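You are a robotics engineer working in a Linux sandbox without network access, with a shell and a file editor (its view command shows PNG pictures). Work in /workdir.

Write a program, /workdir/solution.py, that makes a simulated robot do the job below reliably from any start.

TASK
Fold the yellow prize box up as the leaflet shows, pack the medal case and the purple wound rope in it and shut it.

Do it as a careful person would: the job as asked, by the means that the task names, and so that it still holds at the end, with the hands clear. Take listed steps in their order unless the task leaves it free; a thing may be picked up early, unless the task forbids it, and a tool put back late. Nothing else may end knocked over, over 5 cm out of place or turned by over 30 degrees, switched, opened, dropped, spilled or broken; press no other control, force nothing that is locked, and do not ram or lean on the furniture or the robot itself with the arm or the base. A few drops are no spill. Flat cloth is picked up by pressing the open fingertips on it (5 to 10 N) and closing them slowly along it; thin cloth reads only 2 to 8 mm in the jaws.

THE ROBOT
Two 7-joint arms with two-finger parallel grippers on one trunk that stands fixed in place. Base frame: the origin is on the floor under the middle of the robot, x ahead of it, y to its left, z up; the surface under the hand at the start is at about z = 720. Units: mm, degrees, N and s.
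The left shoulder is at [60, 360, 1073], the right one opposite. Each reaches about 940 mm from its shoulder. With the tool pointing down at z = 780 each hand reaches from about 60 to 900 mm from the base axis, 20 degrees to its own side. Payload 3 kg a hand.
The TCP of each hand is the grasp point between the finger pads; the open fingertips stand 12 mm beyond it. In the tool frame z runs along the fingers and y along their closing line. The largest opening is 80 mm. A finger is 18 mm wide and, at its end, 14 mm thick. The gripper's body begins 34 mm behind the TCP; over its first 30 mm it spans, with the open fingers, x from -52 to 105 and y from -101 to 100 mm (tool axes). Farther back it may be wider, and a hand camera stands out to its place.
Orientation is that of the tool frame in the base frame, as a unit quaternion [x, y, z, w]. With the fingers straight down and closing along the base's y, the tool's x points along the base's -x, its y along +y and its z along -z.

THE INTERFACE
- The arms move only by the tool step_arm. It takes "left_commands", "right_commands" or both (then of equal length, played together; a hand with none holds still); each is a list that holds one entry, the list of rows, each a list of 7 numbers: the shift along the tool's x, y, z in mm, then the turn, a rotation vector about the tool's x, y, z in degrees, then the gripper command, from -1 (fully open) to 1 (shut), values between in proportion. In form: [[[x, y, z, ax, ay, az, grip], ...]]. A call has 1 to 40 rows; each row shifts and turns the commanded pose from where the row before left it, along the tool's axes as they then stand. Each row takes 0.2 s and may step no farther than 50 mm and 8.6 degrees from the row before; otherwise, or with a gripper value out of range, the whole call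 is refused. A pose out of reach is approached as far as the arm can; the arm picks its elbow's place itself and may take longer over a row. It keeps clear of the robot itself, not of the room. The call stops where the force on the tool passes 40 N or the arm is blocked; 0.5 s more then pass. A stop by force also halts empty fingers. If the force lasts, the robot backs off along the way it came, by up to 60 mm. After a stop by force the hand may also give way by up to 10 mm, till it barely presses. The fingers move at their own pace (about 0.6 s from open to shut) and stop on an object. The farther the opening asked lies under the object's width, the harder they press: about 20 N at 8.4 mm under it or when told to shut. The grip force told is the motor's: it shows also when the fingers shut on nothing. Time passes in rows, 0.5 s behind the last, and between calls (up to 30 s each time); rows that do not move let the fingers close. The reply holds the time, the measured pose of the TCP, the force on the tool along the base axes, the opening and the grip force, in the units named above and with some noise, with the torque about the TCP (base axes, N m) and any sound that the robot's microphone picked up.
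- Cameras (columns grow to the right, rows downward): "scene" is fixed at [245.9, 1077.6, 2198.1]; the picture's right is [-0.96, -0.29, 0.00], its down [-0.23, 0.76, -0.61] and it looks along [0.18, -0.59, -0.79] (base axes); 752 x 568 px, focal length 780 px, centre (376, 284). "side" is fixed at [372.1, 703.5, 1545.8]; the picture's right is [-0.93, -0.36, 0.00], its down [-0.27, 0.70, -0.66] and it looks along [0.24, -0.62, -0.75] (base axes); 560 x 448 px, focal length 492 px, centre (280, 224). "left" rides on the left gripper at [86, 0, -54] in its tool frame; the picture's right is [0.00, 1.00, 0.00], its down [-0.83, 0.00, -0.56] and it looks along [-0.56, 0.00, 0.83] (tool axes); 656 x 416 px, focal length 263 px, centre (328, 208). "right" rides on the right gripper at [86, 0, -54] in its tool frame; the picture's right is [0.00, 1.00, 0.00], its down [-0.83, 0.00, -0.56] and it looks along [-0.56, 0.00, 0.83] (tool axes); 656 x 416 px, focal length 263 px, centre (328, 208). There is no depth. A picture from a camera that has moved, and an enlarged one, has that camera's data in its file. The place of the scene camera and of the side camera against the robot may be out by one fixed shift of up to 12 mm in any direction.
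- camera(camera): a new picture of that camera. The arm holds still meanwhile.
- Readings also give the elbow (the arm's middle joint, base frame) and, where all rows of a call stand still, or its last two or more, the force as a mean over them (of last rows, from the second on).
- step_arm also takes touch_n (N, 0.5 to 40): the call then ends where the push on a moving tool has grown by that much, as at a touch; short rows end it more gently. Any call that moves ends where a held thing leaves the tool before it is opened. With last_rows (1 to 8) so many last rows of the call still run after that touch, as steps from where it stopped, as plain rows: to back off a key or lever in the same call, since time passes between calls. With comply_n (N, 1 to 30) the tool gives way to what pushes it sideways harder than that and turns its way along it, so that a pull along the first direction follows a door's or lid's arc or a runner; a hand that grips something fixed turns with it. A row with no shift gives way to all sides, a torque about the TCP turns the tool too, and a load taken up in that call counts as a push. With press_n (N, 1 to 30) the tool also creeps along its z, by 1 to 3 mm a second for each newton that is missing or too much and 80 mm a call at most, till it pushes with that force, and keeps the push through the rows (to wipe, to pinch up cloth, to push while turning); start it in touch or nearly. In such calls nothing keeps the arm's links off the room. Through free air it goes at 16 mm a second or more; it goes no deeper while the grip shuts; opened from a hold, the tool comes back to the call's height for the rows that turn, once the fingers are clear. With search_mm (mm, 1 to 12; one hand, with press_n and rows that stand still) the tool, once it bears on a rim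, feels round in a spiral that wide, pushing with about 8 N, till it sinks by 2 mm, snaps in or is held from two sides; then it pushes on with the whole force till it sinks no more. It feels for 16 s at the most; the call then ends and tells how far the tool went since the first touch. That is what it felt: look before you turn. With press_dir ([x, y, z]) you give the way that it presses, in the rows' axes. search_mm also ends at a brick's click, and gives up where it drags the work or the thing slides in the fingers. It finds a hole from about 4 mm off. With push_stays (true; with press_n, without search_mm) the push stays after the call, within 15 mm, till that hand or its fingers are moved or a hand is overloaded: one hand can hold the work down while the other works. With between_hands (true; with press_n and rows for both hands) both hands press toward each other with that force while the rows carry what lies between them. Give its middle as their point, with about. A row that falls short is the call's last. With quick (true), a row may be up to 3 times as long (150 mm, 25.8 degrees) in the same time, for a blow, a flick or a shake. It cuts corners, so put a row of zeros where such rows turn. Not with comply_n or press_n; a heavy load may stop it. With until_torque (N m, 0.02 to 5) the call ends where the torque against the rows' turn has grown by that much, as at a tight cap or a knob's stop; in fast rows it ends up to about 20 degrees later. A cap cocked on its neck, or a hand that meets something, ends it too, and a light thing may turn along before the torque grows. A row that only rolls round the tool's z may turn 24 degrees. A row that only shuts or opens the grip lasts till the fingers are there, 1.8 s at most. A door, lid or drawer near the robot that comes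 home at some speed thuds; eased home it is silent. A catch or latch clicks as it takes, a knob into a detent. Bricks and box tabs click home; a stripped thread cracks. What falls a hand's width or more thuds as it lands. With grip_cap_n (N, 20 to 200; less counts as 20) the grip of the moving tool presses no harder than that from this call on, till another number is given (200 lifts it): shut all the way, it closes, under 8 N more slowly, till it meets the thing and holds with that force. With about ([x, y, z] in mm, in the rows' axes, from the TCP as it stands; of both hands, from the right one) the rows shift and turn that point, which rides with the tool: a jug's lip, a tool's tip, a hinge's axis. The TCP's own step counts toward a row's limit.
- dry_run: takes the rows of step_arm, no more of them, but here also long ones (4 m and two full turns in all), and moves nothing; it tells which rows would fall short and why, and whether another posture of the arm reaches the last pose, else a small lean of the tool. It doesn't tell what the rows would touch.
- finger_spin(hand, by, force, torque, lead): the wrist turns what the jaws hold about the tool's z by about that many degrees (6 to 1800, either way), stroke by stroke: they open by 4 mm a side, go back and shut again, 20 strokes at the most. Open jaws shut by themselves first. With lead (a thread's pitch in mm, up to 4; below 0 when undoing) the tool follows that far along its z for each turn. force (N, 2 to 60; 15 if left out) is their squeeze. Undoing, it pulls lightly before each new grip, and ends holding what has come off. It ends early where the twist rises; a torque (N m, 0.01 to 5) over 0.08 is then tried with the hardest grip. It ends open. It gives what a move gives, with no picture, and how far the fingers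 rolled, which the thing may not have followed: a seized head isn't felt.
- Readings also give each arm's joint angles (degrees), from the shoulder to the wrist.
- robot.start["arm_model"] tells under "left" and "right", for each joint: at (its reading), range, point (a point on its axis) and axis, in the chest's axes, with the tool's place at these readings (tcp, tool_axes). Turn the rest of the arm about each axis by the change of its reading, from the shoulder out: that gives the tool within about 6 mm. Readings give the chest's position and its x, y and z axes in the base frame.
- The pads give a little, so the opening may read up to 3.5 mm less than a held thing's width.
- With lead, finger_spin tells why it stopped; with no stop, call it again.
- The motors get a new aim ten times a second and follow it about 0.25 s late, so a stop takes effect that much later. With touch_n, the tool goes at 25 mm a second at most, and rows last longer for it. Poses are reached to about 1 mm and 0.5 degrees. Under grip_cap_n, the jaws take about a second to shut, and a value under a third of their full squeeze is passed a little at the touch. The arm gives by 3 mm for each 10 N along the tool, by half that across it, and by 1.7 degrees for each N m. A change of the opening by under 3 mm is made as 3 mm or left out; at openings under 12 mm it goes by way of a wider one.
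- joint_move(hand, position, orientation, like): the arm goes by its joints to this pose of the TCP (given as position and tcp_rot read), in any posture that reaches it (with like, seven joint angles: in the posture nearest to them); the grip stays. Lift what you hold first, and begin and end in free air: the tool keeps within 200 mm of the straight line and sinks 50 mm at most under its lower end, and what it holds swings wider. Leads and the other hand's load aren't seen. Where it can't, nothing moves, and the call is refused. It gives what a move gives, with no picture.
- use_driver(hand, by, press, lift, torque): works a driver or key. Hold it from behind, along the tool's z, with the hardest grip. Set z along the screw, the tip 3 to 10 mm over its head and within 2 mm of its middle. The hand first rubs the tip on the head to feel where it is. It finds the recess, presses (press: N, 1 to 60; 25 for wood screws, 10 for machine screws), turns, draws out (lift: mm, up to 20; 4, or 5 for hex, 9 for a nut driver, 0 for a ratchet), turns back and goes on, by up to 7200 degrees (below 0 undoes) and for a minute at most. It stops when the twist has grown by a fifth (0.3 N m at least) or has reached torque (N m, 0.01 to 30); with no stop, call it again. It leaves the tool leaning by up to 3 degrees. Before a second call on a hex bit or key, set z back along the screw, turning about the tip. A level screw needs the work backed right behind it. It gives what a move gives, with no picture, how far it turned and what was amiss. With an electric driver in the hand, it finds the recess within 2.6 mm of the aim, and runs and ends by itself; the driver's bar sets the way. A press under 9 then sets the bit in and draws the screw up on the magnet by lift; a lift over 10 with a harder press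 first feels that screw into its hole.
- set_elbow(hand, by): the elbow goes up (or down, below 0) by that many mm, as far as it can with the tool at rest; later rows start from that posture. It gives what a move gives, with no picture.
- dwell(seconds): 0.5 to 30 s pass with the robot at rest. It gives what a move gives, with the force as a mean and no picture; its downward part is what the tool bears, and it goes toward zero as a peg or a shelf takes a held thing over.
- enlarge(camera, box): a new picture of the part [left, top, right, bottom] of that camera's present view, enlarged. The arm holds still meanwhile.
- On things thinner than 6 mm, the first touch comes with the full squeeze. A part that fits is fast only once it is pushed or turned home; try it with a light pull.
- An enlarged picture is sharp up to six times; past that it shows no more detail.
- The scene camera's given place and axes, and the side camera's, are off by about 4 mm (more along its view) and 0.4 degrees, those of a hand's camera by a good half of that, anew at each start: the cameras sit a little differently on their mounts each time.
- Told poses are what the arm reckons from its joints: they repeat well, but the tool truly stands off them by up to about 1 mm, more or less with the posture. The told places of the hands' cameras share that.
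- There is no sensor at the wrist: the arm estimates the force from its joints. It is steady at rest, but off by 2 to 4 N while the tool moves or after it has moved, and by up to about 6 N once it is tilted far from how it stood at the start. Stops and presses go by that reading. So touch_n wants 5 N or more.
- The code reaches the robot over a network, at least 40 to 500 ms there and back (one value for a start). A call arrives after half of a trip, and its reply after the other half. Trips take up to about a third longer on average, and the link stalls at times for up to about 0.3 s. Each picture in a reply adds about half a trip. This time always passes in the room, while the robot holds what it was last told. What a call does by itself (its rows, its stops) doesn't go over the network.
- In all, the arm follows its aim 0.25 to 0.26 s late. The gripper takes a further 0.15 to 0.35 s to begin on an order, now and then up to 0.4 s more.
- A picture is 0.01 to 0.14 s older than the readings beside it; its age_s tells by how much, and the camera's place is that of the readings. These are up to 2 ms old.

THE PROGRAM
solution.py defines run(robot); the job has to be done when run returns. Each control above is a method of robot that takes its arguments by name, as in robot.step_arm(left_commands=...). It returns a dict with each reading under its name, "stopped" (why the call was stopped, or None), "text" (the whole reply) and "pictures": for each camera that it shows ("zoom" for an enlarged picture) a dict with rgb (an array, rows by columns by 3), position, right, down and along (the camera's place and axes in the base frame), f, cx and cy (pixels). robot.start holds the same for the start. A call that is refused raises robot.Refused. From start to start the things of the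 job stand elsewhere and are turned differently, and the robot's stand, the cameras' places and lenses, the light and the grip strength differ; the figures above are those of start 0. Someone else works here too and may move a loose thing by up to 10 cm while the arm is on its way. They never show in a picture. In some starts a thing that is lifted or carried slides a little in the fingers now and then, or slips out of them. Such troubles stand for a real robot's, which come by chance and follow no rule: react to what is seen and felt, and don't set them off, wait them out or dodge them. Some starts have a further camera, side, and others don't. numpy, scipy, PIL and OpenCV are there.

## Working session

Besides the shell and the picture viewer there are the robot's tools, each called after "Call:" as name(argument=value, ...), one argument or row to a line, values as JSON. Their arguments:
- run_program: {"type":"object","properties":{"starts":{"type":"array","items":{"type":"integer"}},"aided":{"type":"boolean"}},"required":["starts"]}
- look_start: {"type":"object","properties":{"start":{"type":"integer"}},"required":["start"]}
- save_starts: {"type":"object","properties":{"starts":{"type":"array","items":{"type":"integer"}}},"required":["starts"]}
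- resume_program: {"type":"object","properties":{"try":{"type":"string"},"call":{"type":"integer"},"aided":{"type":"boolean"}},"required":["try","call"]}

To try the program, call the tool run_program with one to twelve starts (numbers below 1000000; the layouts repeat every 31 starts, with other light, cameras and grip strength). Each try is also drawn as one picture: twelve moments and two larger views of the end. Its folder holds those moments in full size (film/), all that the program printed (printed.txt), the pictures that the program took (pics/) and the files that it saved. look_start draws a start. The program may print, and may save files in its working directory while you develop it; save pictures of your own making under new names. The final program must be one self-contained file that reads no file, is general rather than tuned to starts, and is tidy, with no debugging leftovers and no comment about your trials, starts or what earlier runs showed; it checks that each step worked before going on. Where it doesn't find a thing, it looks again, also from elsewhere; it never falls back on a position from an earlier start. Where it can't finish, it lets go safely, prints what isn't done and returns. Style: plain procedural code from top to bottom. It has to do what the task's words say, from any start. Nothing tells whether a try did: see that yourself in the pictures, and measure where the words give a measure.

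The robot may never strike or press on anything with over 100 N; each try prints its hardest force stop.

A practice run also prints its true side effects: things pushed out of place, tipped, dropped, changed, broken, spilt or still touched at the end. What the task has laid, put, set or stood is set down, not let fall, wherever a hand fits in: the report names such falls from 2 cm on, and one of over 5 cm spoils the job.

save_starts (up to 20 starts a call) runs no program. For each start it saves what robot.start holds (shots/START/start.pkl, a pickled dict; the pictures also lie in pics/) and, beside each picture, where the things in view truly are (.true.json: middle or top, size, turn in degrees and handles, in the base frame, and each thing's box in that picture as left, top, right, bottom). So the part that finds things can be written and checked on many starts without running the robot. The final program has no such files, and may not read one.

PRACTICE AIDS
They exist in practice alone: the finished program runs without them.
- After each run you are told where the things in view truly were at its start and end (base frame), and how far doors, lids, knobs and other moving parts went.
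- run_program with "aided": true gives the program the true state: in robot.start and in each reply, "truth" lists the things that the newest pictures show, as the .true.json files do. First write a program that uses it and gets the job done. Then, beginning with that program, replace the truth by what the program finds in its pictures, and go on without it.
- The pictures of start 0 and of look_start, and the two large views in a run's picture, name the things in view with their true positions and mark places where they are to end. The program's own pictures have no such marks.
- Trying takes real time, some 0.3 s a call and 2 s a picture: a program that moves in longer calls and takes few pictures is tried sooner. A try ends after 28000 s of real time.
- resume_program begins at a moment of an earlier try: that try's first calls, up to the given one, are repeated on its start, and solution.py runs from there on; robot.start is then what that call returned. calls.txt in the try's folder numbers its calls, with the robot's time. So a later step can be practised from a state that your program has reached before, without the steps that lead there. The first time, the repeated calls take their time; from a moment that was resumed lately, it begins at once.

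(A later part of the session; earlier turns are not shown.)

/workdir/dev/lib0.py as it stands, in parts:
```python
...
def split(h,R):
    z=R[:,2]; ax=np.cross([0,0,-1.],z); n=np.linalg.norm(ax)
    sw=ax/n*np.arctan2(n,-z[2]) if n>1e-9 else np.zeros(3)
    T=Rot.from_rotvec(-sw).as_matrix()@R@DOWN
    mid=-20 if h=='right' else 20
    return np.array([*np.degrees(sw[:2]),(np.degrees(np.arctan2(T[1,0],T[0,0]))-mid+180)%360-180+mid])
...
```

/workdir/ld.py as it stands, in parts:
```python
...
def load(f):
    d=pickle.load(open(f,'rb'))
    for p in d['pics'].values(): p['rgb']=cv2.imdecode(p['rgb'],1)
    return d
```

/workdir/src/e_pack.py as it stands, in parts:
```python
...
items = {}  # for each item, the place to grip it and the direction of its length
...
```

```bash
cd /workdir && cat src/e_pack.py src/f_shut.py src/g_main.py src/aid.py src/truth.py; cat b; cat ld.py
```

```text
# ---------------------------------------------------------------- the medal case and the rope

MEDAL, ROPE = "medal case", "purple wound rope"
HAND_FOR = {MEDAL: "right", ROPE: "left"}
items = {}  # for each item, the place to grip it and the direction of its length


def grip_across(item):
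    """Take an item across its width. Returns the hand's yaw."""
    hand = HAND_FOR[item]
    yaw = wrap(items[item][1], -10 * SIDES[hand], 180)
    place = items[item][0]
    hover({hand: over_table(place, 60, yaw, 80)})
    if move(hand, over_table(place, 5, yaw), touch_n=8):
        raise Miss(f"a finger came down on the {item}")
    shut_on(item, 45, 62)
    return yaw


def grip_rope_by_its_winding():
    """Take the rope from one side by the two ends of its winding, so that the jaws close along it."""
    place, heading = items[ROPE]
    yaw = wrap(heading + 90, 0, 180)
    hover({"left": over_table(place - 44 * unit(yaw), 60, yaw, 80)})
    if move("left", over_table(place - 44 * unit(yaw), 4.5, yaw), touch_n=8):
        raise Miss("a finger came down on the rope")
    move("left", over_table(place - 29 * unit(yaw), 4.5, yaw), speed=20)
    shut_on(ROPE, 54, 68)


def shut_on(item, least, most):
    hand = HAND_FOR[item]
    set_jaws(hand, 0, wait=6, grip_cap_n=200)
    if not least < jaw_gap(hand) < most:
        raise Miss(f"the {item} is not in the jaws")


def let_go_of(item):
    hand = HAND_FOR[item]
    set_jaws(hand, 80, wait=4)
    rise([hand], 120)


def park(item, spot):
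    """Set an item down out of the way, lengthwise from the robot."""
    hand = HAND_FOR[item]
    for _ in range(5):
        find_item(item)
        place = items[item][0]
        if place[0] > spot[0] - 25 and (place[1] - spot[1]) * np.sign(spot[1]) > -20:
            return
        try:
            yaw = grip_across(item)
            move(hand, [over_table(place, 22, yaw), over_table(spot, 22, 0)])
            move(hand, slowly(over_table(spot, 2, 0), 12), touch_n=5)
        except Miss:
            pass
        let_go_of(item)
    raise Miss(f"the {item} is still in the way")


def pack(item):
    hand = HAND_FOR[item]
    side = SIDES[hand]
    y = -8 if item == MEDAL else -35
    for _ in range(5):
        find_item(item)
        if is_packed(item):
            return
        try:
            if item == MEDAL:
                grip_across(item)
            else:
                grip_rope_by_its_winding()
            move(hand, [shifted(hand, z=18), tips(280 * side, -35, 22, hand_axes()),
                        tips(230 * side, -35, 92, hand_axes()), tips(0, y, 92, hand_axes()),
                        tips(0, y, 40, hand_axes())])
            move(hand, slowly(tips(0, y, 15, hand_axes()), 10), touch_n=6)
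        except Miss:
            pass
        let_go_of(item)
        move(hand, shifted(hand, y=-30))
        survey()
    raise Miss(f"the {item} is not in the box")


# ---------------------------------------------------------------- shutting the lid

LID_HINGE = np.array([55.5, 68.4])  # Y and Z
LID_LENGTH = 107.7


def from_side(side, x, point, roll, opening):
    """A level hand that points in from that side, its fingertips at x and at a point (Y, Z)."""
    return tips(side * x, point[0], point[1], turn((1, 0, 0), roll) @ hand_axes(-90, 90, 0, side), opening)


def forward(angle):
    """The direction (Y, Z) that leans that far from upright toward the front."""
    return unit(angle + 90)


def over_wall(side, x, z):
    return tips(side * x, -6, z, hand_axes(-90, 86, 0, side), 70)


def hold_wall_down(side):
    hand = hands_for(side)[0]
    hover({hand: [over_wall(side, 200, 100), over_wall(side, 130, 88)]})
    move(hand, [over_wall(side, 97, 84), slowly(over_wall(side, 97, 80), 15)])
    stay(hand, 8, press_n=25, push_stays=True, press_dir=along(hand, [0, 0, -1.0]))


def release_wall(side):
    hand = hands_for(side)[0]
    move(hand, [over_wall(side, 97, 88), over_wall(side, 200, 100)])


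def turn_hands_level():
    hover({hand: tips(side * 300, -80, 300, hand_axes(), 80) for hand, side in SIDES.items()})
    for hand, side in SIDES.items():
        change_posture(hand, from_side(side, 280, (-60, 260), 0, 80), HAND_LEVEL)
    survey_from_sides()


def fold_wing(side):
    """Sweep the lid's wing round with the front finger and squeeze it against the lid."""
    worker = hands_for(side)[0]
    wing = worker + " lid wing"

    def sweep(angle, radius=35, behind=0):
        x, y = np.array([92, 55.5]) + radius * unit(-angle) + (CARD / 2 + 7 * abs(cos(angle))) * unit(90 - angle)
        return from_side(side, x, (y + 47 + behind, 130), 0, 80)

    for _ in range(4):
        if box[wing] > 84:
            return
        try:
            hold_wall_down(-side)
            hover({worker: sweep(0, 90, 10)})
            move(worker, sweep(0, 35, 10))
            move(worker, [sweep(angle) for angle in range(0, 141, 10)], speed=60)
            x, y, _ = measured_tips(worker) * [side, 1, 1]
            move(worker, [from_side(side, x, (max(57 - opening / 2, y - 40 + opening / 2), 130), 0, opening)
                          for opening in (70, 60, 50, 40, 30, 22, 15, 8)], speed=40, wait=15)
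            move(worker, [from_side(side, x, (57 - opening / 2, 130), 0, opening) for opening in (20, 40, 60, 80)]
                 + [from_side(side, 130, (17, 130), 0, 80)], speed=50)
        except Miss:
            set_jaws(worker, 80)
            back_off(worker, x=80 * side)
        release_wall(-side)
        survey_from_sides(wing, "lid")
    raise Miss(f"the {wing} does not stay in")


def crease_tuck_flap():
    def at(angle, opening, x=66):
        crease = LID_HINGE + LID_LENGTH * forward(box["lid"])
        return from_side(-1, x, crease + 42 * forward(box["lid"] + angle), box["lid"] + angle, opening)

    for _ in range(3):
        start = box["tuck flap"]
        if start > 30:
            return
        try:
            hold_wall_down(1)
            hover({"left": at(start, 30, 140)})
            move("left", at(start, 30))
            pinch("left", 30)
            move("left", [at(angle, 0) for angle in (*np.arange(start, 86, 10), 86)], wait=10)
            move("left", [at(angle, 0) for angle in (76, 66, 56, 45)])
        except Miss:
            pass
        set_jaws("left", 24)
        back_off("left", x=-70)
        release_wall(1)
        survey_from_sides("tuck flap", "lid")
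    raise Miss("the tuck flap does not stay bent")


def behind_lid(lid):
    return LID_HINGE + (LID_LENGTH - 42) * forward(lid) + CARD / 2 * forward(lid - 90)


def astride_lid(lid, tuck, x=64, clear=0):
    """One finger behind the lid and one on the tuck flap: the waypoint, and the hand's roll."""
    on_tuck = (LID_HINGE + LID_LENGTH * forward(lid) + 34 * forward(lid + tuck)
               + CARD / 2 * forward(lid + tuck - 90))
    span = on_tuck - behind_lid(lid)
    roll = wrap(np.degrees(np.arctan2(-span[0], span[1])) - 90)
    middle = behind_lid(lid) + span / 2 + (9 + clear) * forward(roll)
    return from_side(-1, x, middle, roll, min(80, np.linalg.norm(span))), roll


def on_lid(lid, roll, opening):
    return from_side(-1, 64, behind_lid(lid) + opening / 2 * forward(roll + 90) + 9 * forward(roll), roll, opening)


def tuck_lid_in():
    """Squeeze the tuck flap under the lid, bring the lid down till the flap is inside, and push on."""
    lid, tuck = box["lid"], box["tuck flap"]
    hold_wall_down(1)
    hover({"left": astride_lid(lid, tuck, 140, 10)[0]})
    move("left", [astride_lid(lid, tuck, 64, 10)[0], slowly(astride_lid(lid, tuck)[0], 30)])
    move("left", [astride_lid(*angles)[0] for angles in zip(np.linspace(lid + 2, max(lid + 2, 21), 10),
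                                                            np.linspace(tuck + 7, 113, 10))],
         speed=15, spin=10, wait=3)
    move("left", [astride_lid(angle, 113)[0] for angle in range(65, int(max(lid, 21)), -5)][::-1],
         speed=40, spin=20, wait=1)
    (_, _, opening), roll = astride_lid(65, 113)
    move("left", [on_lid(65 + k, roll - 3 * k, opening + 6 * k) for k in range(1, 6)], speed=15, wait=3)
    move("left", [on_lid(angle, 0, 80) for angle in (72, 75, 80)], speed=30)
    move("left", [on_lid(angle, 0, 80) for angle in (85, 88)], speed=20, wait=5)


def press_lid():
    axes = hand_axes(-90, 15, 0, -1)
    hover({"left": [tips(-60, -40, 160, hand_axes(-90, 45, 0, -1), 0), tips(0, -40, 110, axes)]})
    move("left", tips(0, -40, 84, axes))
    move("left", slowly(tips(0, -40, 66, axes), 8), touch_n=9)
    stay("left", 10)
    move("left", [tips(0, -40, 120, axes), tips(-150, -40, 160, hand_axes(-90, 45, 0, -1))])


def shut_lid():
    for _ in range(3):
        try:
            tuck_lid_in()
            move("left", shifted("left", z=60))
            box.update({"lid": 87, "tuck flap": 90})
        except Miss:
            set_jaws("left", 80)
        back_off("left", x=-100)
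        release_wall(1)
        survey_from_sides("lid", "tuck flap")
        if box["lid"] > 75:
            press_lid()
            survey_from_sides("lid")
        if box["lid"] > 88:
            return
    raise Miss("the lid does not stay shut")


# ---------------------------------------------------------------- the job

def connect(robot):
    link.update(robot=robot, reply=robot.start, clicks=0)
    box.update({name: 0.0 for name in CREASES})
    for hand in SIDES:
        aim[hand] = (*measured(hand), 80)


def fold_box():
    table_edge = first_look()
    park(MEDAL, np.array([600, -310]))
    park(ROPE, np.array([610, 405]))
    survey()
    slide_blank((max(480, table_edge + 120), 60), 0)
    raise_front_wall()
    carry_blank(max(440, table_edge + 70), 45, -90)
    for side in (1, -1):
        fold_back_ear(side)
    for side in (1, -1):
        fold_front_ear(side)
    for side in (1, -1):
        crease_side_flap(side)
    carry_blank(min(box["x"], 455), box["y"], -90)
    build_first_side(table_edge)
    build_second_side()


def pack_box():
    pack(MEDAL)
    pack(ROPE)


def shut_box():
    turn_hands_level()
    fold_wing(1)
    fold_wing(-1)
    crease_tuck_flap()
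    shut_lid()


def run(robot):
    connect(robot)
    fold_box()
    pack_box()
    shut_box()


# ======== practice overlay
import pickle, time, sys, traceback
np.set_printoptions(precision=1, suppress=True, linewidth=200)
D = {'truth': {}, 'n': 0, 'calls': 0, 'log': open('log.txt', 'w'), 'rec': open('rec.pkl', 'wb')}
def log(*a):
    print(f"{D['calls']:4d} {link['reply']['time_s']:5.0f}", *a, file=D['log'], flush=True)
def where():
    return '/'.join(f.name for f in traceback.extract_stack() if f.filename == __file__ and f.name not in
        ('run', 'fold_box', 'pack_box', 'shut_box', 'job', 'call', 'move', 'move_both', 'where', 'log', '<lambda>', 'locate_box', 'survey', 'survey_from_sides', '_run', '_init', 'dump', 'plan_rows', 'stay'))
def note(r):
    t = r.get('truth')
    if t:
        if isinstance(t, dict): t = t.get('things', t)
        for x in t: D['truth'][x['name'].replace('yellow prize box ', '')] = x
_call = call
def call(tool, **k):
    D['calls'] += 1
    r = _call(tool, **k); note(r)
    pickle.dump((D['calls'], where(), tool, k, {a: b for a, b in r.items() if a not in ('pictures', 'truth')}, dict(box), dict(aim)), D['rec']); D['rec'].flush()
    for l in r['text'].split('\n'):
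        if tool not in ('camera', 'enlarge') and not l.startswith(('left_', 'right_', 'left joints', 'right joints', 'time_s', 'chest', 'stops so')) and l.strip() and not (r['stopped'] and 'touch_n' in k):
            log('   >>', where(), l.replace('approached as far as the arm can: ','').replace('the force on the tool passed its limit','')[:110].split('(the read')[0])
    if D.get('verbose') and tool == 'step_arm':
        log('   ', where(), *[f"{h[0]} {measured_tips(h)} F{np.array(r[h+'_force'])@rz(box['yaw'])} w{jaw_gap(h)}" for h in SIDES if h + '_commands' in k])
    return r
def _init(self, *a):
    Exception.__init__(self, *a); log('   MISS', where(), str(a[0])[:40], *[f"{h[0]}{measured_tips(h)} q{np.round(link['reply'][h+'_joint angles']).astype(int)}" for h in SIDES])
Miss.__init__ = _init
CEN = {'front wall': (0, -88.7), 'back wall': (0, 89.2), 'lid': (0, 176.5), 'tuck flap': (0, 260.2)}
for _n, _s in SIDES.items():
    CEN.update({_n + ' front ear': (_s * 124.6, -87.6), _n + ' back ear': (_s * 124.6, 87.7), _n + ' outer wall': (_s * 137, 0), _n + ' wall top': (_s * 173.8, 0), _n + ' inner wall': (_s * 210.1, 0), _n + ' lid wing': (_s * 116.8, 176.4)})
def true_box():
    T = D['truth']; new = {k: v['now'] for k, v in T.items() if k in CEN}
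    A = {**box, **new}; src = []; dst = []
    if 'yellow prize box' in T: src.append([0, 0]); dst.append(T['yellow prize box']['centre'][:2])
    for k in new:
        q = k; ok = True
        while q != 'floor': ok &= q in new; q = PANELS[q][0]
        if ok or all(abs(A[c]) < 1 for c in CREASES): src.append(on_panel(k, *CEN[k], A)[:2]); dst.append(T[k]['centre'][:2])
    src = np.array(src, float); dst = np.array(dst, float)
    if len(src) >= 4:
        a = src - src.mean(0); b = dst - dst.mean(0)
        A['yaw'] = np.degrees(np.arctan2((a[:, 0] * b[:, 1] - a[:, 1] * b[:, 0]).sum(), (a * b).sum()))
        A['x'], A['y'] = dst.mean(0) - rz(A['yaw'])[:2, :2] @ src.mean(0)
    elif 'yellow prize box' in T:
        A['x'], A['y'] = T['yellow prize box']['centre'][:2]; A['yaw'] = T['yellow prize box']['yaw']
    return A
def short(k): return ''.join(w[0] for w in k.split()) + ('g' if 'wing' in k else '')
def brief(A):
    return f"({A['x']:.1f},{A['y']:.1f},{A['yaw']:.1f}) " + ' '.join(f"{short(k)}{A[k]:.0f}" for k in CREASES if abs(A[k]) > 1.5)
def dump(kind, pics, **more):
    D['n'] += 1
    pics = {h: {**p, 'rgb': cv2.imencode('.png', p['rgb'])[1]} for h, p in pics.items()}
    pickle.dump(dict(kind=kind, where=where(), pics=pics, reply={k: v for k, v in link['reply'].items() if k not in ('pictures', 'truth')}, truth=dict(D['truth']), **more), open(f"d{D['n']:03d}.pkl", 'wb'))
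def snap(cams):
    D['truth'] = {}
    return {h: photo(h) for h in cams}
def photo(camera):
    D['calls'] += 1
    r = link['robot'].camera(camera=camera); note(r); return r['pictures'][camera]
def _run(robot):
    connect(robot); note(robot.start); box.update(x=0, y=0, yaw=0)
    try: job(robot); log('END')
    except Miss as e: log('FAILED', e); print('FAILED', e)
    except Exception: log(traceback.format_exc()); print(traceback.format_exc()[-600:])
def job(robot):
    fold_box(); pack_box(); shut_box()
run = _run
def locate_box(hands, creases):
    pics = snap(SIDES); prior = dict(box); A = true_box()
    dump('box', pics, prior=prior, true=A, hands=hands, creases=creases)
    box.update(A); log(where(), brief(box), 'tilt', D['truth'].get('yellow prize box', {}).get('tilt'))
EDGES = [345,395,300,350,390,395,290,400,355,355,380,415,370,345,395,345,300,395,345,295,345,410,350,345,355,380,450,360,405,395,350]
def first_look():
    box.update(true_box())
    for n in (MEDAL, ROPE):
        if n in D['truth']: true_item(n)
    k = int(np.argmin([np.hypot(box['x'] - x, box['y'] - y) + abs(wrap(box['yaw'] - a)) for x, y, a in LAYOUTS]))
    log('layout', k)
    rise(tuple(SIDES), 300)
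    for v in ((60, 200, 320), (105, 170, 230), (15, 250, 280)):
        hover({h: (lambda w: (w[0] + [0, -SIDES[h] * 80 * (v[0] < 30), 0], *w[1:]))(viewpoint(h, *v)) for h in SIDES})
        locate_box(tuple(SIDES), ())
        for n in (MEDAL, ROPE):
            if n in D['truth']: true_item(n)
    return EDGES[k]
def true_item(n):
    t = D['truth'][n]; old = items.get(n)
    items[n] = (np.array(t['centre'][:2]) - (5 * unit(t['yaw'] + 90) if n == ROPE else 0), t['yaw'] + 90)
    return t
def is_packed(item):
    p = in_box([*items[item][0], 0]); return abs(p[0]) < 95 and abs(p[1]) < 55
def find_item(item):
    hand = HAND_FOR[item]; side = SIDES[hand]
    if item not in D['truth'] or 1: snap(SIDES)
    if item in D['truth']: true_item(item)
    if box['back wall'] > 45 and is_packed(item): log('packed', item, in_box(D['truth'][item]['centre']) if item in D['truth'] else '?'); return
    for k in range(3):
        old = items[item][0]
        hover({hand: over_table(old, 150, 0, 80)})
        pics = snap([hand]); dump('item', pics, item=item)
        t = true_item(item); log('item', item, t['centre'], t['yaw'], t['tilt'])
        if np.linalg.norm(items[item][0] - old) < 30: return
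LAYOUTS = [(582.0, 120.0, -52.0), (549.0, -35.0, -104.0), (454.0, -64.0, -101.0), (580.0, 79.0, 72.0), (597.0, 123.0, -69.0), (612.0, 18.0, -167.0), (530.0, 9.0, 64.0), (555.0, 107.0, -77.0), (531.0, 133.0, -61.0), (480.0, 18.0, -91.0), (567.0, -110.0, 56.0), (551.0, 5.0, -85.0), (559.0, -30.0, -121.0), (505.0, 34.0, -109.0), (539.0, 52.0, -41.0), (460.0, -30.0, -72.0), (458.0, 89.0, -67.0), (582.0, -93.0, 40.0), (506.0, 49.0, -82.0), (469.0, 46.0, -71.0), (574.0, 53.0, -70.0), (658.0, 50.0, 139.0), (509.0, 32.0, -84.0), (469.0, -86.0, -97.0), (512.0, 70.0, -109.0), (539.0, -126.0, 59.0), (638.0, -66.0, -141.0), (585.0, 36.0, -45.0), (558.0, -127.0, -61.0), (551.0, -51.0, -58.0), (575.0, 152.0, 167.0)]
cat src/[a-g]_*.py "$@" > solution.py; python3 -m py_compile solution.py
import pickle,sys,glob,cv2,numpy as np
def load(f):
    d=pickle.load(open(f,'rb'))
    for p in d['pics'].values(): p['rgb']=cv2.imdecode(p['rgb'],1)
    return d
```

```bash
cd /workdir && ls runs | tail -5; ls runs/094_start18 | head -80; cat runs/094_start18/log.txt | cut -c1-190; cat dev/chk.py | head -60
```

```text
091_start18
091_start2
092_start18
093_start18
094_start18
calls.txt
d001.pkl
d002.pkl
d003.pkl
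d004.pkl
d005.pkl
d006.pkl
d007.pkl
d008.pkl
d009.pkl
d010.pkl
d011.pkl
d012.pkl
d013.pkl
d014.pkl
d015.pkl
d016.pkl
d017.pkl
d018.pkl
d019.pkl
d020.pkl
d021.pkl
d022.pkl
d023.pkl
d024.pkl
d025.pkl
d026.pkl
d027.pkl
d028.pkl
d029.pkl
d030.pkl
d031.pkl
d032.pkl
d033.pkl
d034.pkl
d035.pkl
d036.pkl
d037.pkl
d038.pkl
d039.pkl
d040.pkl
d041.pkl
d042.pkl
d043.pkl
film
film.png
log.txt
pics
printed.txt
rec.pkl
solution.py
   0     0 layout 18
   4     4 first_look (506.2,49.3,-82.5)  tilt 0
   7     6 first_look (506.2,49.4,-82.5)  tilt 0
  10    10 first_look (506.3,49.3,-82.5)  tilt 0
  14    14 item medal case [592.0, -296.0, 728.0] 169.0 0
  18    18 item purple wound rope [644.0, 465.0, 736.0] -83.0 0
  23    25  (506.2,49.3,-82.5)  tilt 0
  33    43 slide_blank (446.6,53.2,-81.5)  tilt 0
  37    53    >> slide_blank stopped in row 3 (right hand):  at 40 N 
  37    53    MISS slide_blank stopped in row 3 (right hand): the force l[-94.7  93.4   6.7] q[ -9  37  26 132  -3  17  -9] r[ 94.  -33.9   6.6] q[ 24  33  11 143 -14  -9  71]
  43    60 slide_blank (444.9,52.7,-79.5)  tilt 0
  53    83 slide_blank (446.9,25.7,-42.0)  tilt 0
  63   106 slide_blank (441.6,5.1,-16.8)  tilt 0
  73   124 slide_blank (451.8,8.0,-10.1)  tilt 0
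  83   142 slide_blank (465.1,9.0,-5.4)  tilt 0
  90   156    >> raise_front_wall/peel_flap stopped in row 5 (left hand):  at 40 N 
  90   156    MISS raise_front_wall/peel_flap stopped in row 5 (left hand): the force  l[-20.2   8.2   5.9] q[  8  38  27 136  -2   1 -64] r[  55.5 -134.1    0.8] q[ -5  38  26 129 -47  22  
  97   164 raise_front_wall (464.9,11.2,-5.1)  tilt 0
 112   193 raise_front_wall (465.5,12.5,-4.7) fw4 tilt 0
 127   221 raise_front_wall (466.0,13.2,-4.4) fw17 tilt 0
 140   254 raise_front_wall (467.9,15.4,-3.1) fw88 lfe-20 rfe-20 tilt 0
 141   258    >> carry_blank/hover left hand out of reach, row 11 (row 11: the arm would meet the other arm; short by 6.0 mm and 1.0 degrees)
 152   277 carry_blank (438.0,43.9,-90.3) fw88 lfe-20 rfe-20 tilt 0
 167   306 fold_back_ear (438.5,46.1,-90.7) fw88 lfe-20 rfe-20 rbe18 tilt 0
 180   340 fold_back_ear (438.6,46.1,-90.6) fw88 lfe-20 rfe-20 rbe93 tilt 0
 195   368 fold_back_ear (438.3,45.1,-90.5) fw88 lfe-20 lbe19 rfe-20 rbe93 tilt 0
 208   402 fold_back_ear (438.8,45.3,-90.6) fw88 lfe-20 lbe92 rfe-20 rbe93 tilt 0
 221   432 fold_front_ear (440.0,46.2,-89.7) fw86 lfe-20 lbe92 rfe93 rbe92 tilt 0
 234   462 fold_front_ear (441.1,45.0,-90.8) fw86 lfe95 lbe92 rfe93 rbe92 tilt 0
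 249   493 crease_side_flap (441.1,46.0,-90.0) fw86 lfe95 lbe92 rfe93 rbe92 row26 tilt 0
 264   524 crease_side_flap (441.8,44.8,-91.0) fw86 lfe95 lbe92 low25 rfe93 rbe92 row26 tilt 0
 271   539 build_first_side (441.9,42.5,-90.1) fw86 bw86 lfe95 lbe89 low23 rfe93 rbe92 row26 tilt 0
 285   571    >> build_first_side/latch_side_wall heard: click, click
 296   594 build_first_side (538.0,43.2,-90.0) fw90 bw90 lfe94 lbe89 low23 rfe90 rbe90 row90 rwt88 riw91 tilt 0
 301   603 build_second_side (538.1,42.9,-90.0) fw88 bw86 lfe94 lbe89 low23 rfe90 rbe90 row90 rwt89 riw92 tilt 0
 315   634    >> build_second_side/latch_side_wall heard: click, click
 325   649 build_second_side (539.0,41.4,-90.0) fw90 bw90 lfe90 lbe90 low90 lwt90 liw89 rfe90 rbe90 row90 rwt88 riw92 tilt 0
 329   653 item medal case [592.0, -296.0, 728.0] 169.0 0
 343   684 pack (538.6,41.3,-90.3) fw90 bw90 lfe90 lbe90 low90 lwt90 liw89 rfe90 rbe90 row90 rwt88 riw92 tilt 0
 345   684 packed medal case [ 0.3 -7.6 11. ]
 349   688 item purple wound rope [644.0, 465.0, 736.0] -83.0 0
 364   720 pack (538.6,41.3,-90.3) fw90 bw90 lfe90 lbe90 low90 lwt90 liw89 rfe90 rbe90 row90 rwt88 riw92 tilt 0
 366   720 packed purple wound rope [-5.7 -1.6 36. ]
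 372   730 turn_hands_level (538.6,41.3,-90.3) fw90 bw90 lfe90 lbe90 low90 lwt90 liw89 rfe90 rbe90 row90 rwt88 riw92 tilt 0
 384   757 fold_wing (538.0,40.7,-90.6) fw90 bw90 lfe90 lbe90 low90 lwt92 liw87 rfe90 rbe90 row90 rwt88 riw92 rlwg96 tilt 0
 396   784 fold_wing (538.1,40.7,-90.5) fw90 bw90 lfe90 lbe90 low90 lwt92 liw87 llwg96 rfe90 rbe90 row90 rwt93 riw87 rlwg96 tilt 0
 410   814 crease_tuck_flap (538.9,41.3,-90.5) fw90 bw90 tf44 lfe90 lbe90 low90 lwt92 liw87 llwg96 rfe90 rbe90 row90 rwt93 riw87 rlwg96 tilt 0
 426   852 shut_lid (538.4,41.3,-90.3) fw90 bw90 l87 tf90 lfe90 lbe90 low90 lwt92 liw87 llwg96 rfe90 rbe90 row90 rwt93 riw87 rlwg96 tilt 0
 434   868 shut_lid (538.6,41.3,-90.3) fw90 bw90 l87 tf90 lfe90 lbe90 low90 lwt92 liw87 llwg96 rfe90 rbe90 row90 rwt93 riw87 rlwg96 tilt 0
 438   877    >> shut_lid/tuck_lid_in/hover stopped in row 7 (left hand):  at 40 N 
 438   877    MISS shut_lid/tuck_lid_in/hover stopped in row 7 (left hand): the force  l[-138.2  -45.5   73.2] q[-14  44   8 127  81  86 -25] r[95.8 -4.7 78.3] q[ -9  46  20 121  91  71  14]
 444   886 shut_lid (538.6,41.4,-90.3) fw90 bw90 l87 tf90 lfe90 lbe90 low90 lwt92 liw87 llwg96 rfe90 rbe90 row90 rwt93 riw86 rlwg96 tilt 0
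 452   902 shut_lid (538.6,41.6,-90.3) fw90 bw90 l87 tf90 lfe90 lbe90 low90 lwt92 liw87 llwg96 rfe90 rbe90 row90 rwt93 riw86 rlwg96 tilt 0
 457   912    >> shut_lid/tuck_lid_in stopped in row 3 (left hand):  at 40 N 
 457   912    MISS shut_lid/tuck_lid_in stopped in row 3 (left hand): the force  l[-122.4  -43.1   72. ] q[-12  44   8 127  83  84 -26] r[96.8 -5.  78.4] q[ -8  46  20 121  91  72  14]
 463   921 shut_lid (539.0,41.6,-90.0) fw90 bw90 l87 tf90 lfe90 lbe90 low90 lwt92 liw87 llwg96 rfe90 rbe90 row90 rwt93 riw87 rlwg96 tilt 0
 471   937 shut_lid (539.0,41.6,-90.0) fw90 bw90 l87 tf90 lfe90 lbe90 low90 lwt92 liw87 llwg96 rfe90 rbe90 row90 rwt93 riw87 rlwg96 tilt 0
 471   937    MISS shut_lid the lid does not stay shut l[-232.1  -40.1  241.3] q[ -9   2  -1 141  64  72  38] r[230.8 -39.8 239.6] q[-12   1  14 142  72  65  41]
 471   937 FAILED the lid does not stay shut
import cv2
def samples(poly,s=3.):
    poly=np.array(poly,float);lo,hi=poly.min(0),poly.max(0)
    g=np.array([(x,y) for x in np.arange(lo[0],hi[0],s*2) for y in np.arange(lo[1],hi[1],s*2)])
    g=[p for p in g if cv2.pointPolygonTest(poly.astype('f4'),(float(p[0]),float(p[1])),False)>0]
    for a,b in zip(poly,np.roll(poly,-1,0)):
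        n=int(np.linalg.norm(b-a)/s)+1; g+=[a+(b-a)*i/n for i in range(n)]
    return np.c_[np.array(g),np.full(len(g),1.4)]
SAM={n:samples(p[3]) for n,p in PANELS.items()}
def cloud(A,names=None):
    out=[];lab=[]
    for n in names or PANELS:
        R,t=place(n,A); out.append(SAM[n]@R.T+t); lab+=[n]*len(SAM[n])
    return np.vstack(out),np.array(lab)
from scipy.spatial import ConvexHull
def box(xs,ys,zs): return np.array([(x,y,z) for x in xs for y in ys for z in zs],float)
def cyl(r,z0,z1): return np.array([(r*cosd(a),r*sind(a),z) for a in range(0,360,30) for z in(z0,z1)])
_c={}
def parts(g):
    if g in _c: return _c[g]
    Pp={}
    for s,n in((1,'+'),(-1,'-')):
        y=lambda *v:[s*(g/2+a) for a in v]
        Pp['pad'+n]=np.vstack([box((-9,9),y(0,14.5),(-5,9)),box((-6,6),y(0,14.5),(12,))])
        Pp['fing'+n]=np.vstack([box((-9,9),y(8,15),(-5,)),box((-10.5,10.5),y(18,26),(-22,))])
        Pp['carr'+n]=box((-10.5,10.5),y(9,26),(-22,-36))
    Pp['body']=np.vstack([box((-17,17),(-92,92),(-34,)),box((-21,21),(-102,102),(-44,)),box((-24,24),(-102,102),(-65,)),box((-29,29),(-96,96),(-100,)),box((-29,29),(-85,85),(-111,))])
    Pp['block']=box((-53,-30),(-17,17),(-45,-82))
    Pp['cam']=np.array([(x,y,z) for x,z in((96,-46),(111,-68),(91,-82),(76,-60)) for y in(-21,21)],float)
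    Pp['brack']=np.array([(x,y,z) for x,z in((84,-68),(91,-82),(28,-95),(28,-86)) for y in(-12,12)],float)
    Pp['link7']=cyl(45,-111,-165)
    Pp['pilot']=box((-38,38),(-92,92),(-115,-150))
    Pp['link6']=cyl(50,-165,-270)
    _c[g]={k:(v,ConvexHull(v).equations) for k,v in Pp.items()}
    return _c[g]

_hp={}
def hpts(g):
    if g not in _hp:
        out=[]
        for k,(v,e) in parts(g).items():
            for s in ConvexHull(v).simplices:
                for w in [(a,b,4-a-b) for a in range(5) for b in range(5-a)]: out.append(np.array(w)/4@v[s])
        _hp[g]=np.unique(np.round(out,1),axis=0)
    return _hp[g]
def gap(pose,pts,skip=()):
    p,R,g=pose; q=(pts-p)@R; best=(99,'',0)
    idx=np.nonzero(np.linalg.norm(q-[0,0,-110],axis=1)<220)[0]
    if not len(idx): return best
    for k,(v,e) in parts(round(g/4)*4).items():
        if k.rstrip('+-') in skip: continue
        d=(q[idx]@e[:,:3].T+e[:,3]).max(1); i=d.argmin()
        if d[i]<best[0]: best=(d[i],k,idx[i])
    return best
def handgap(a,b):
    x=gap(a,hpts(round(b[2]/4)*4)@b[1].T+b[0]); y=gap(b,hpts(round(a[2]/4)*4)@a[1].T+a[0])
    return min(x[0],y[0]),x[1],y[1]
def check(seq):
    N=len(next(iter(seq.values()))); worst=(99,); wc=(99,)
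    if 'A' in S:
```

View /workdir/start0/pics/000_scene.png

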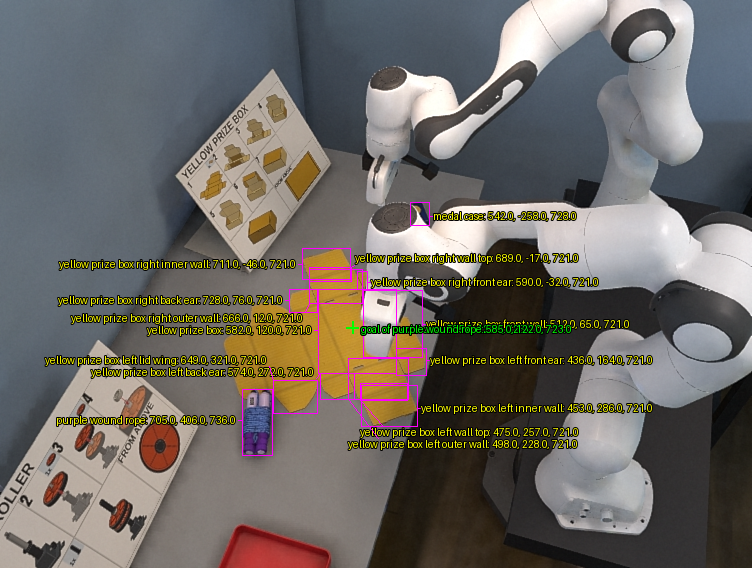

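```bash
cd /workdir && cat > sheet.py <<'E'
import sys,glob,cv2,numpy as np
from ld import load
run=sys.argv[1]; ids=[int(a) for a in sys.argv[2].split(',')]
ims=[]
for i in ids:
    d=load(f'{run}/d{i:03d}.pkl')
    for h,p in d['pics'].items():
        im=p['rgb'][:,:,::-1].copy(); cv2.putText(im,f"{i} {h} {d['where']}",(5,20),0,.6,(0,0,255),2); ims.append(im)
while len(ims)%3: ims.append(ims[0]*0)
cv2.imwrite('/tmp/sheet.png',np.vstack([np.hstack(ims[i:i+3]) for i in range(0,len(ims),3)]))
E
python3 -c "
from ld import load
import glob
for f in sorted(glob.glob('runs/094_start18/d*.pkl')):
    d=load(f); print(f[-7:-4],d['kind'],d['where'],d.get('hands'),d.get('creases'),sep='|',end='  ')
"
python3 sheet.py runs/094_start18 1,2,3,4,5,13,15
```

```text
001|box|first_look|('left', 'right')|()  002|box|first_look|('left', 'right')|()  003|box|first_look|('left', 'right')|()  004|item|park/find_item|None|None  005|item|park/find_item|None|None  006|box||('left', 'right')|()  007|box|slide_blank|('left', 'right')|()  008|box|slide_blank|('left', 'right')|()  009|box|slide_blank|('left', 'right')|()  010|box|slide_blank|('left', 'right')|()  011|box|slide_blank|('left', 'right')|()  012|box|slide_blank|('left', 'right')|()  013|box|raise_front_wall|('left', 'right')|('front wall',)  014|box|raise_front_wall|('left', 'right')|('front wall',)  015|box|raise_front_wall|('left', 'right')|('front wall',)  016|box|raise_front_wall|('left', 'right')|('front wall',)  017|box|carry_blank|('left', 'right')|('front wall',)  018|box|fold_back_ear|('left', 'right')|('right back ear',)  019|box|fold_back_ear|('left', 'right')|('right back ear',)  020|box|fold_back_ear|('left', 'right')|('left back ear',)  021|box|fold_back_ear|('left', 'right')|('left back ear',)  022|box|fold_front_ear|('left',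 'right')|('right front ear', 'front wall')  023|box|fold_front_ear|('left', 'right')|('left front ear', 'front wall')  024|box|crease_side_flap|('left', 'right')|('right outer wall', 'front wall')  025|box|crease_side_flap|('left', 'right')|('left outer wall', 'front wall')  026|box|build_first_side|('right',)|('back wall',)  027|box|build_first_side|('left', 'right')|('left outer wall',)  028|box|build_second_side|('left',)|()  029|box|build_second_side|('left', 'right')|('lid',)  030|item|pack/find_item|None|None  031|box|pack|('left', 'right')|()  032|item|pack/find_item|None|None  033|box|pack|('left', 'right')|()  034|box|turn_hands_level|('left', 'right')|()  035|box|fold_wing|('left', 'right')|('right lid wing', 'lid')  036|box|fold_wing|('left', 'right')|('left lid wing', 'lid')  037|box|crease_tuck_flap|('left', 'right')|('tuck flap', 'lid')  038|box|shut_lid|('left', 'right')|('lid', 'tuck flap')  039|box|shut_lid|('left', 'right')|('lid',)  040|box|shut_lid|('left', 'right')|('lid', 'tuck flap')  041|box|shut_lid|('left', 'right')|('lid',)  042|box|shut_lid|('left', 'right')|('lid', 'tuck flap')  043|box|shut_lid|('left', 'right')|('lid',)  
```

View /tmp/sheet.png

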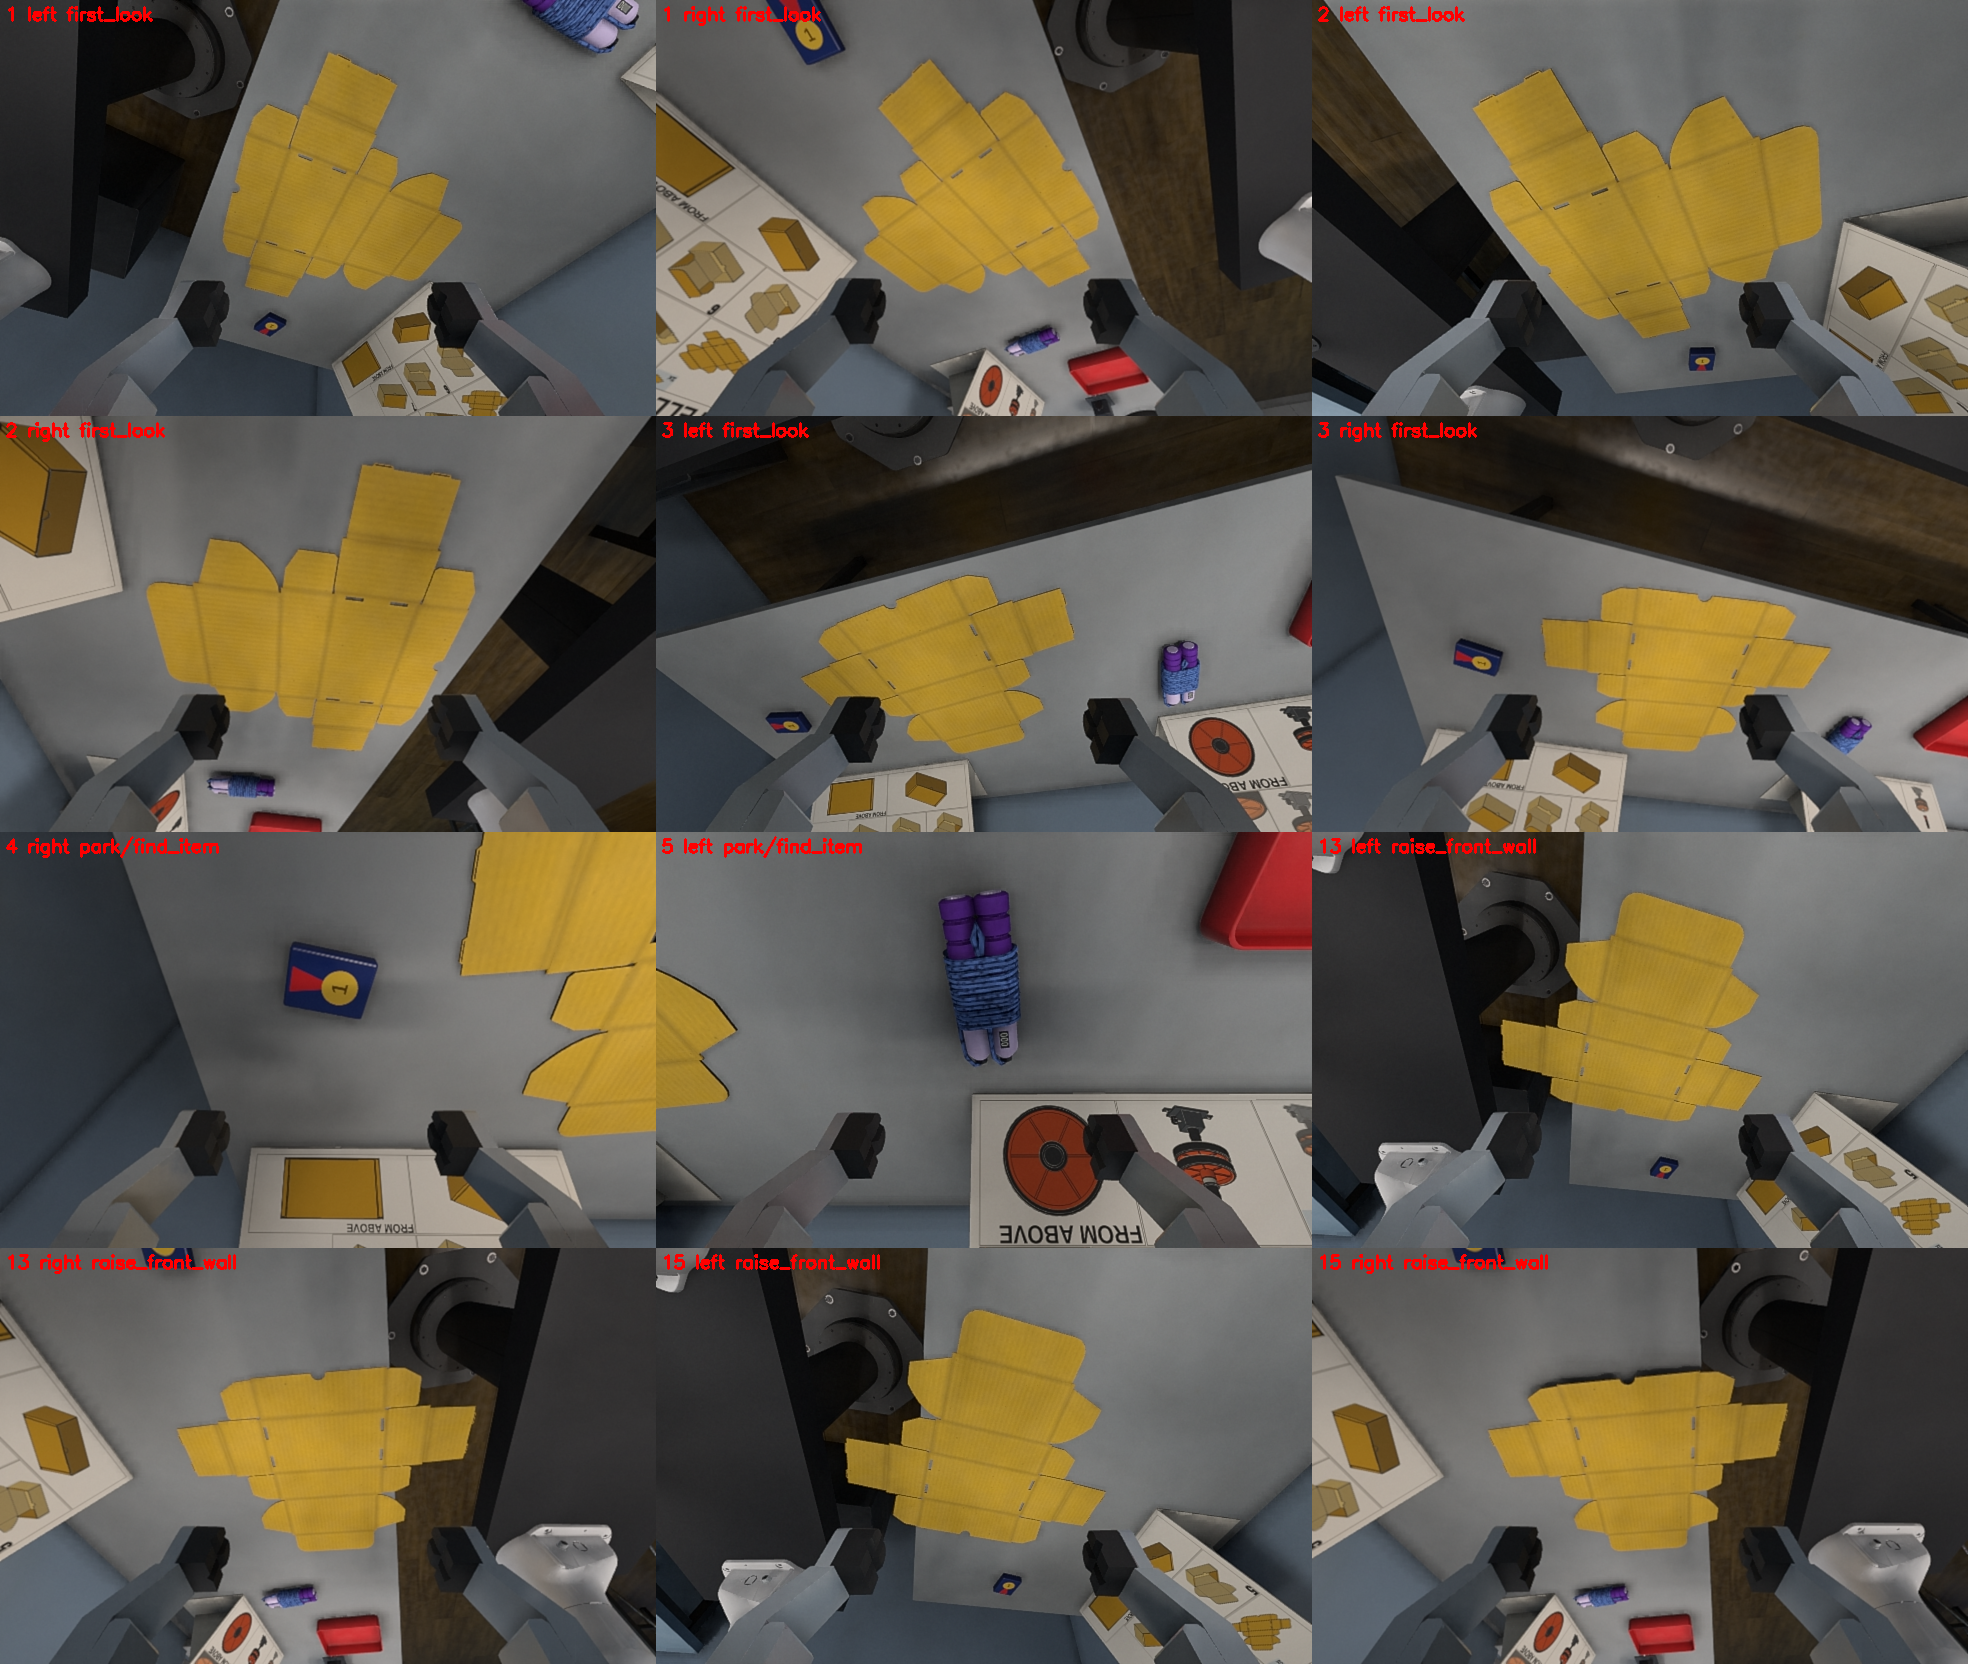

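```bash
cd /workdir && python3 sheet.py runs/094_start18 17,18,23,25,26,27 && cp /tmp/sheet.png /tmp/s1.png && python3 sheet.py runs/094_start18 28,29,33,34,37,39 && cp /tmp/sheet.png /tmp/s2.png
```

```text
(no output)
```

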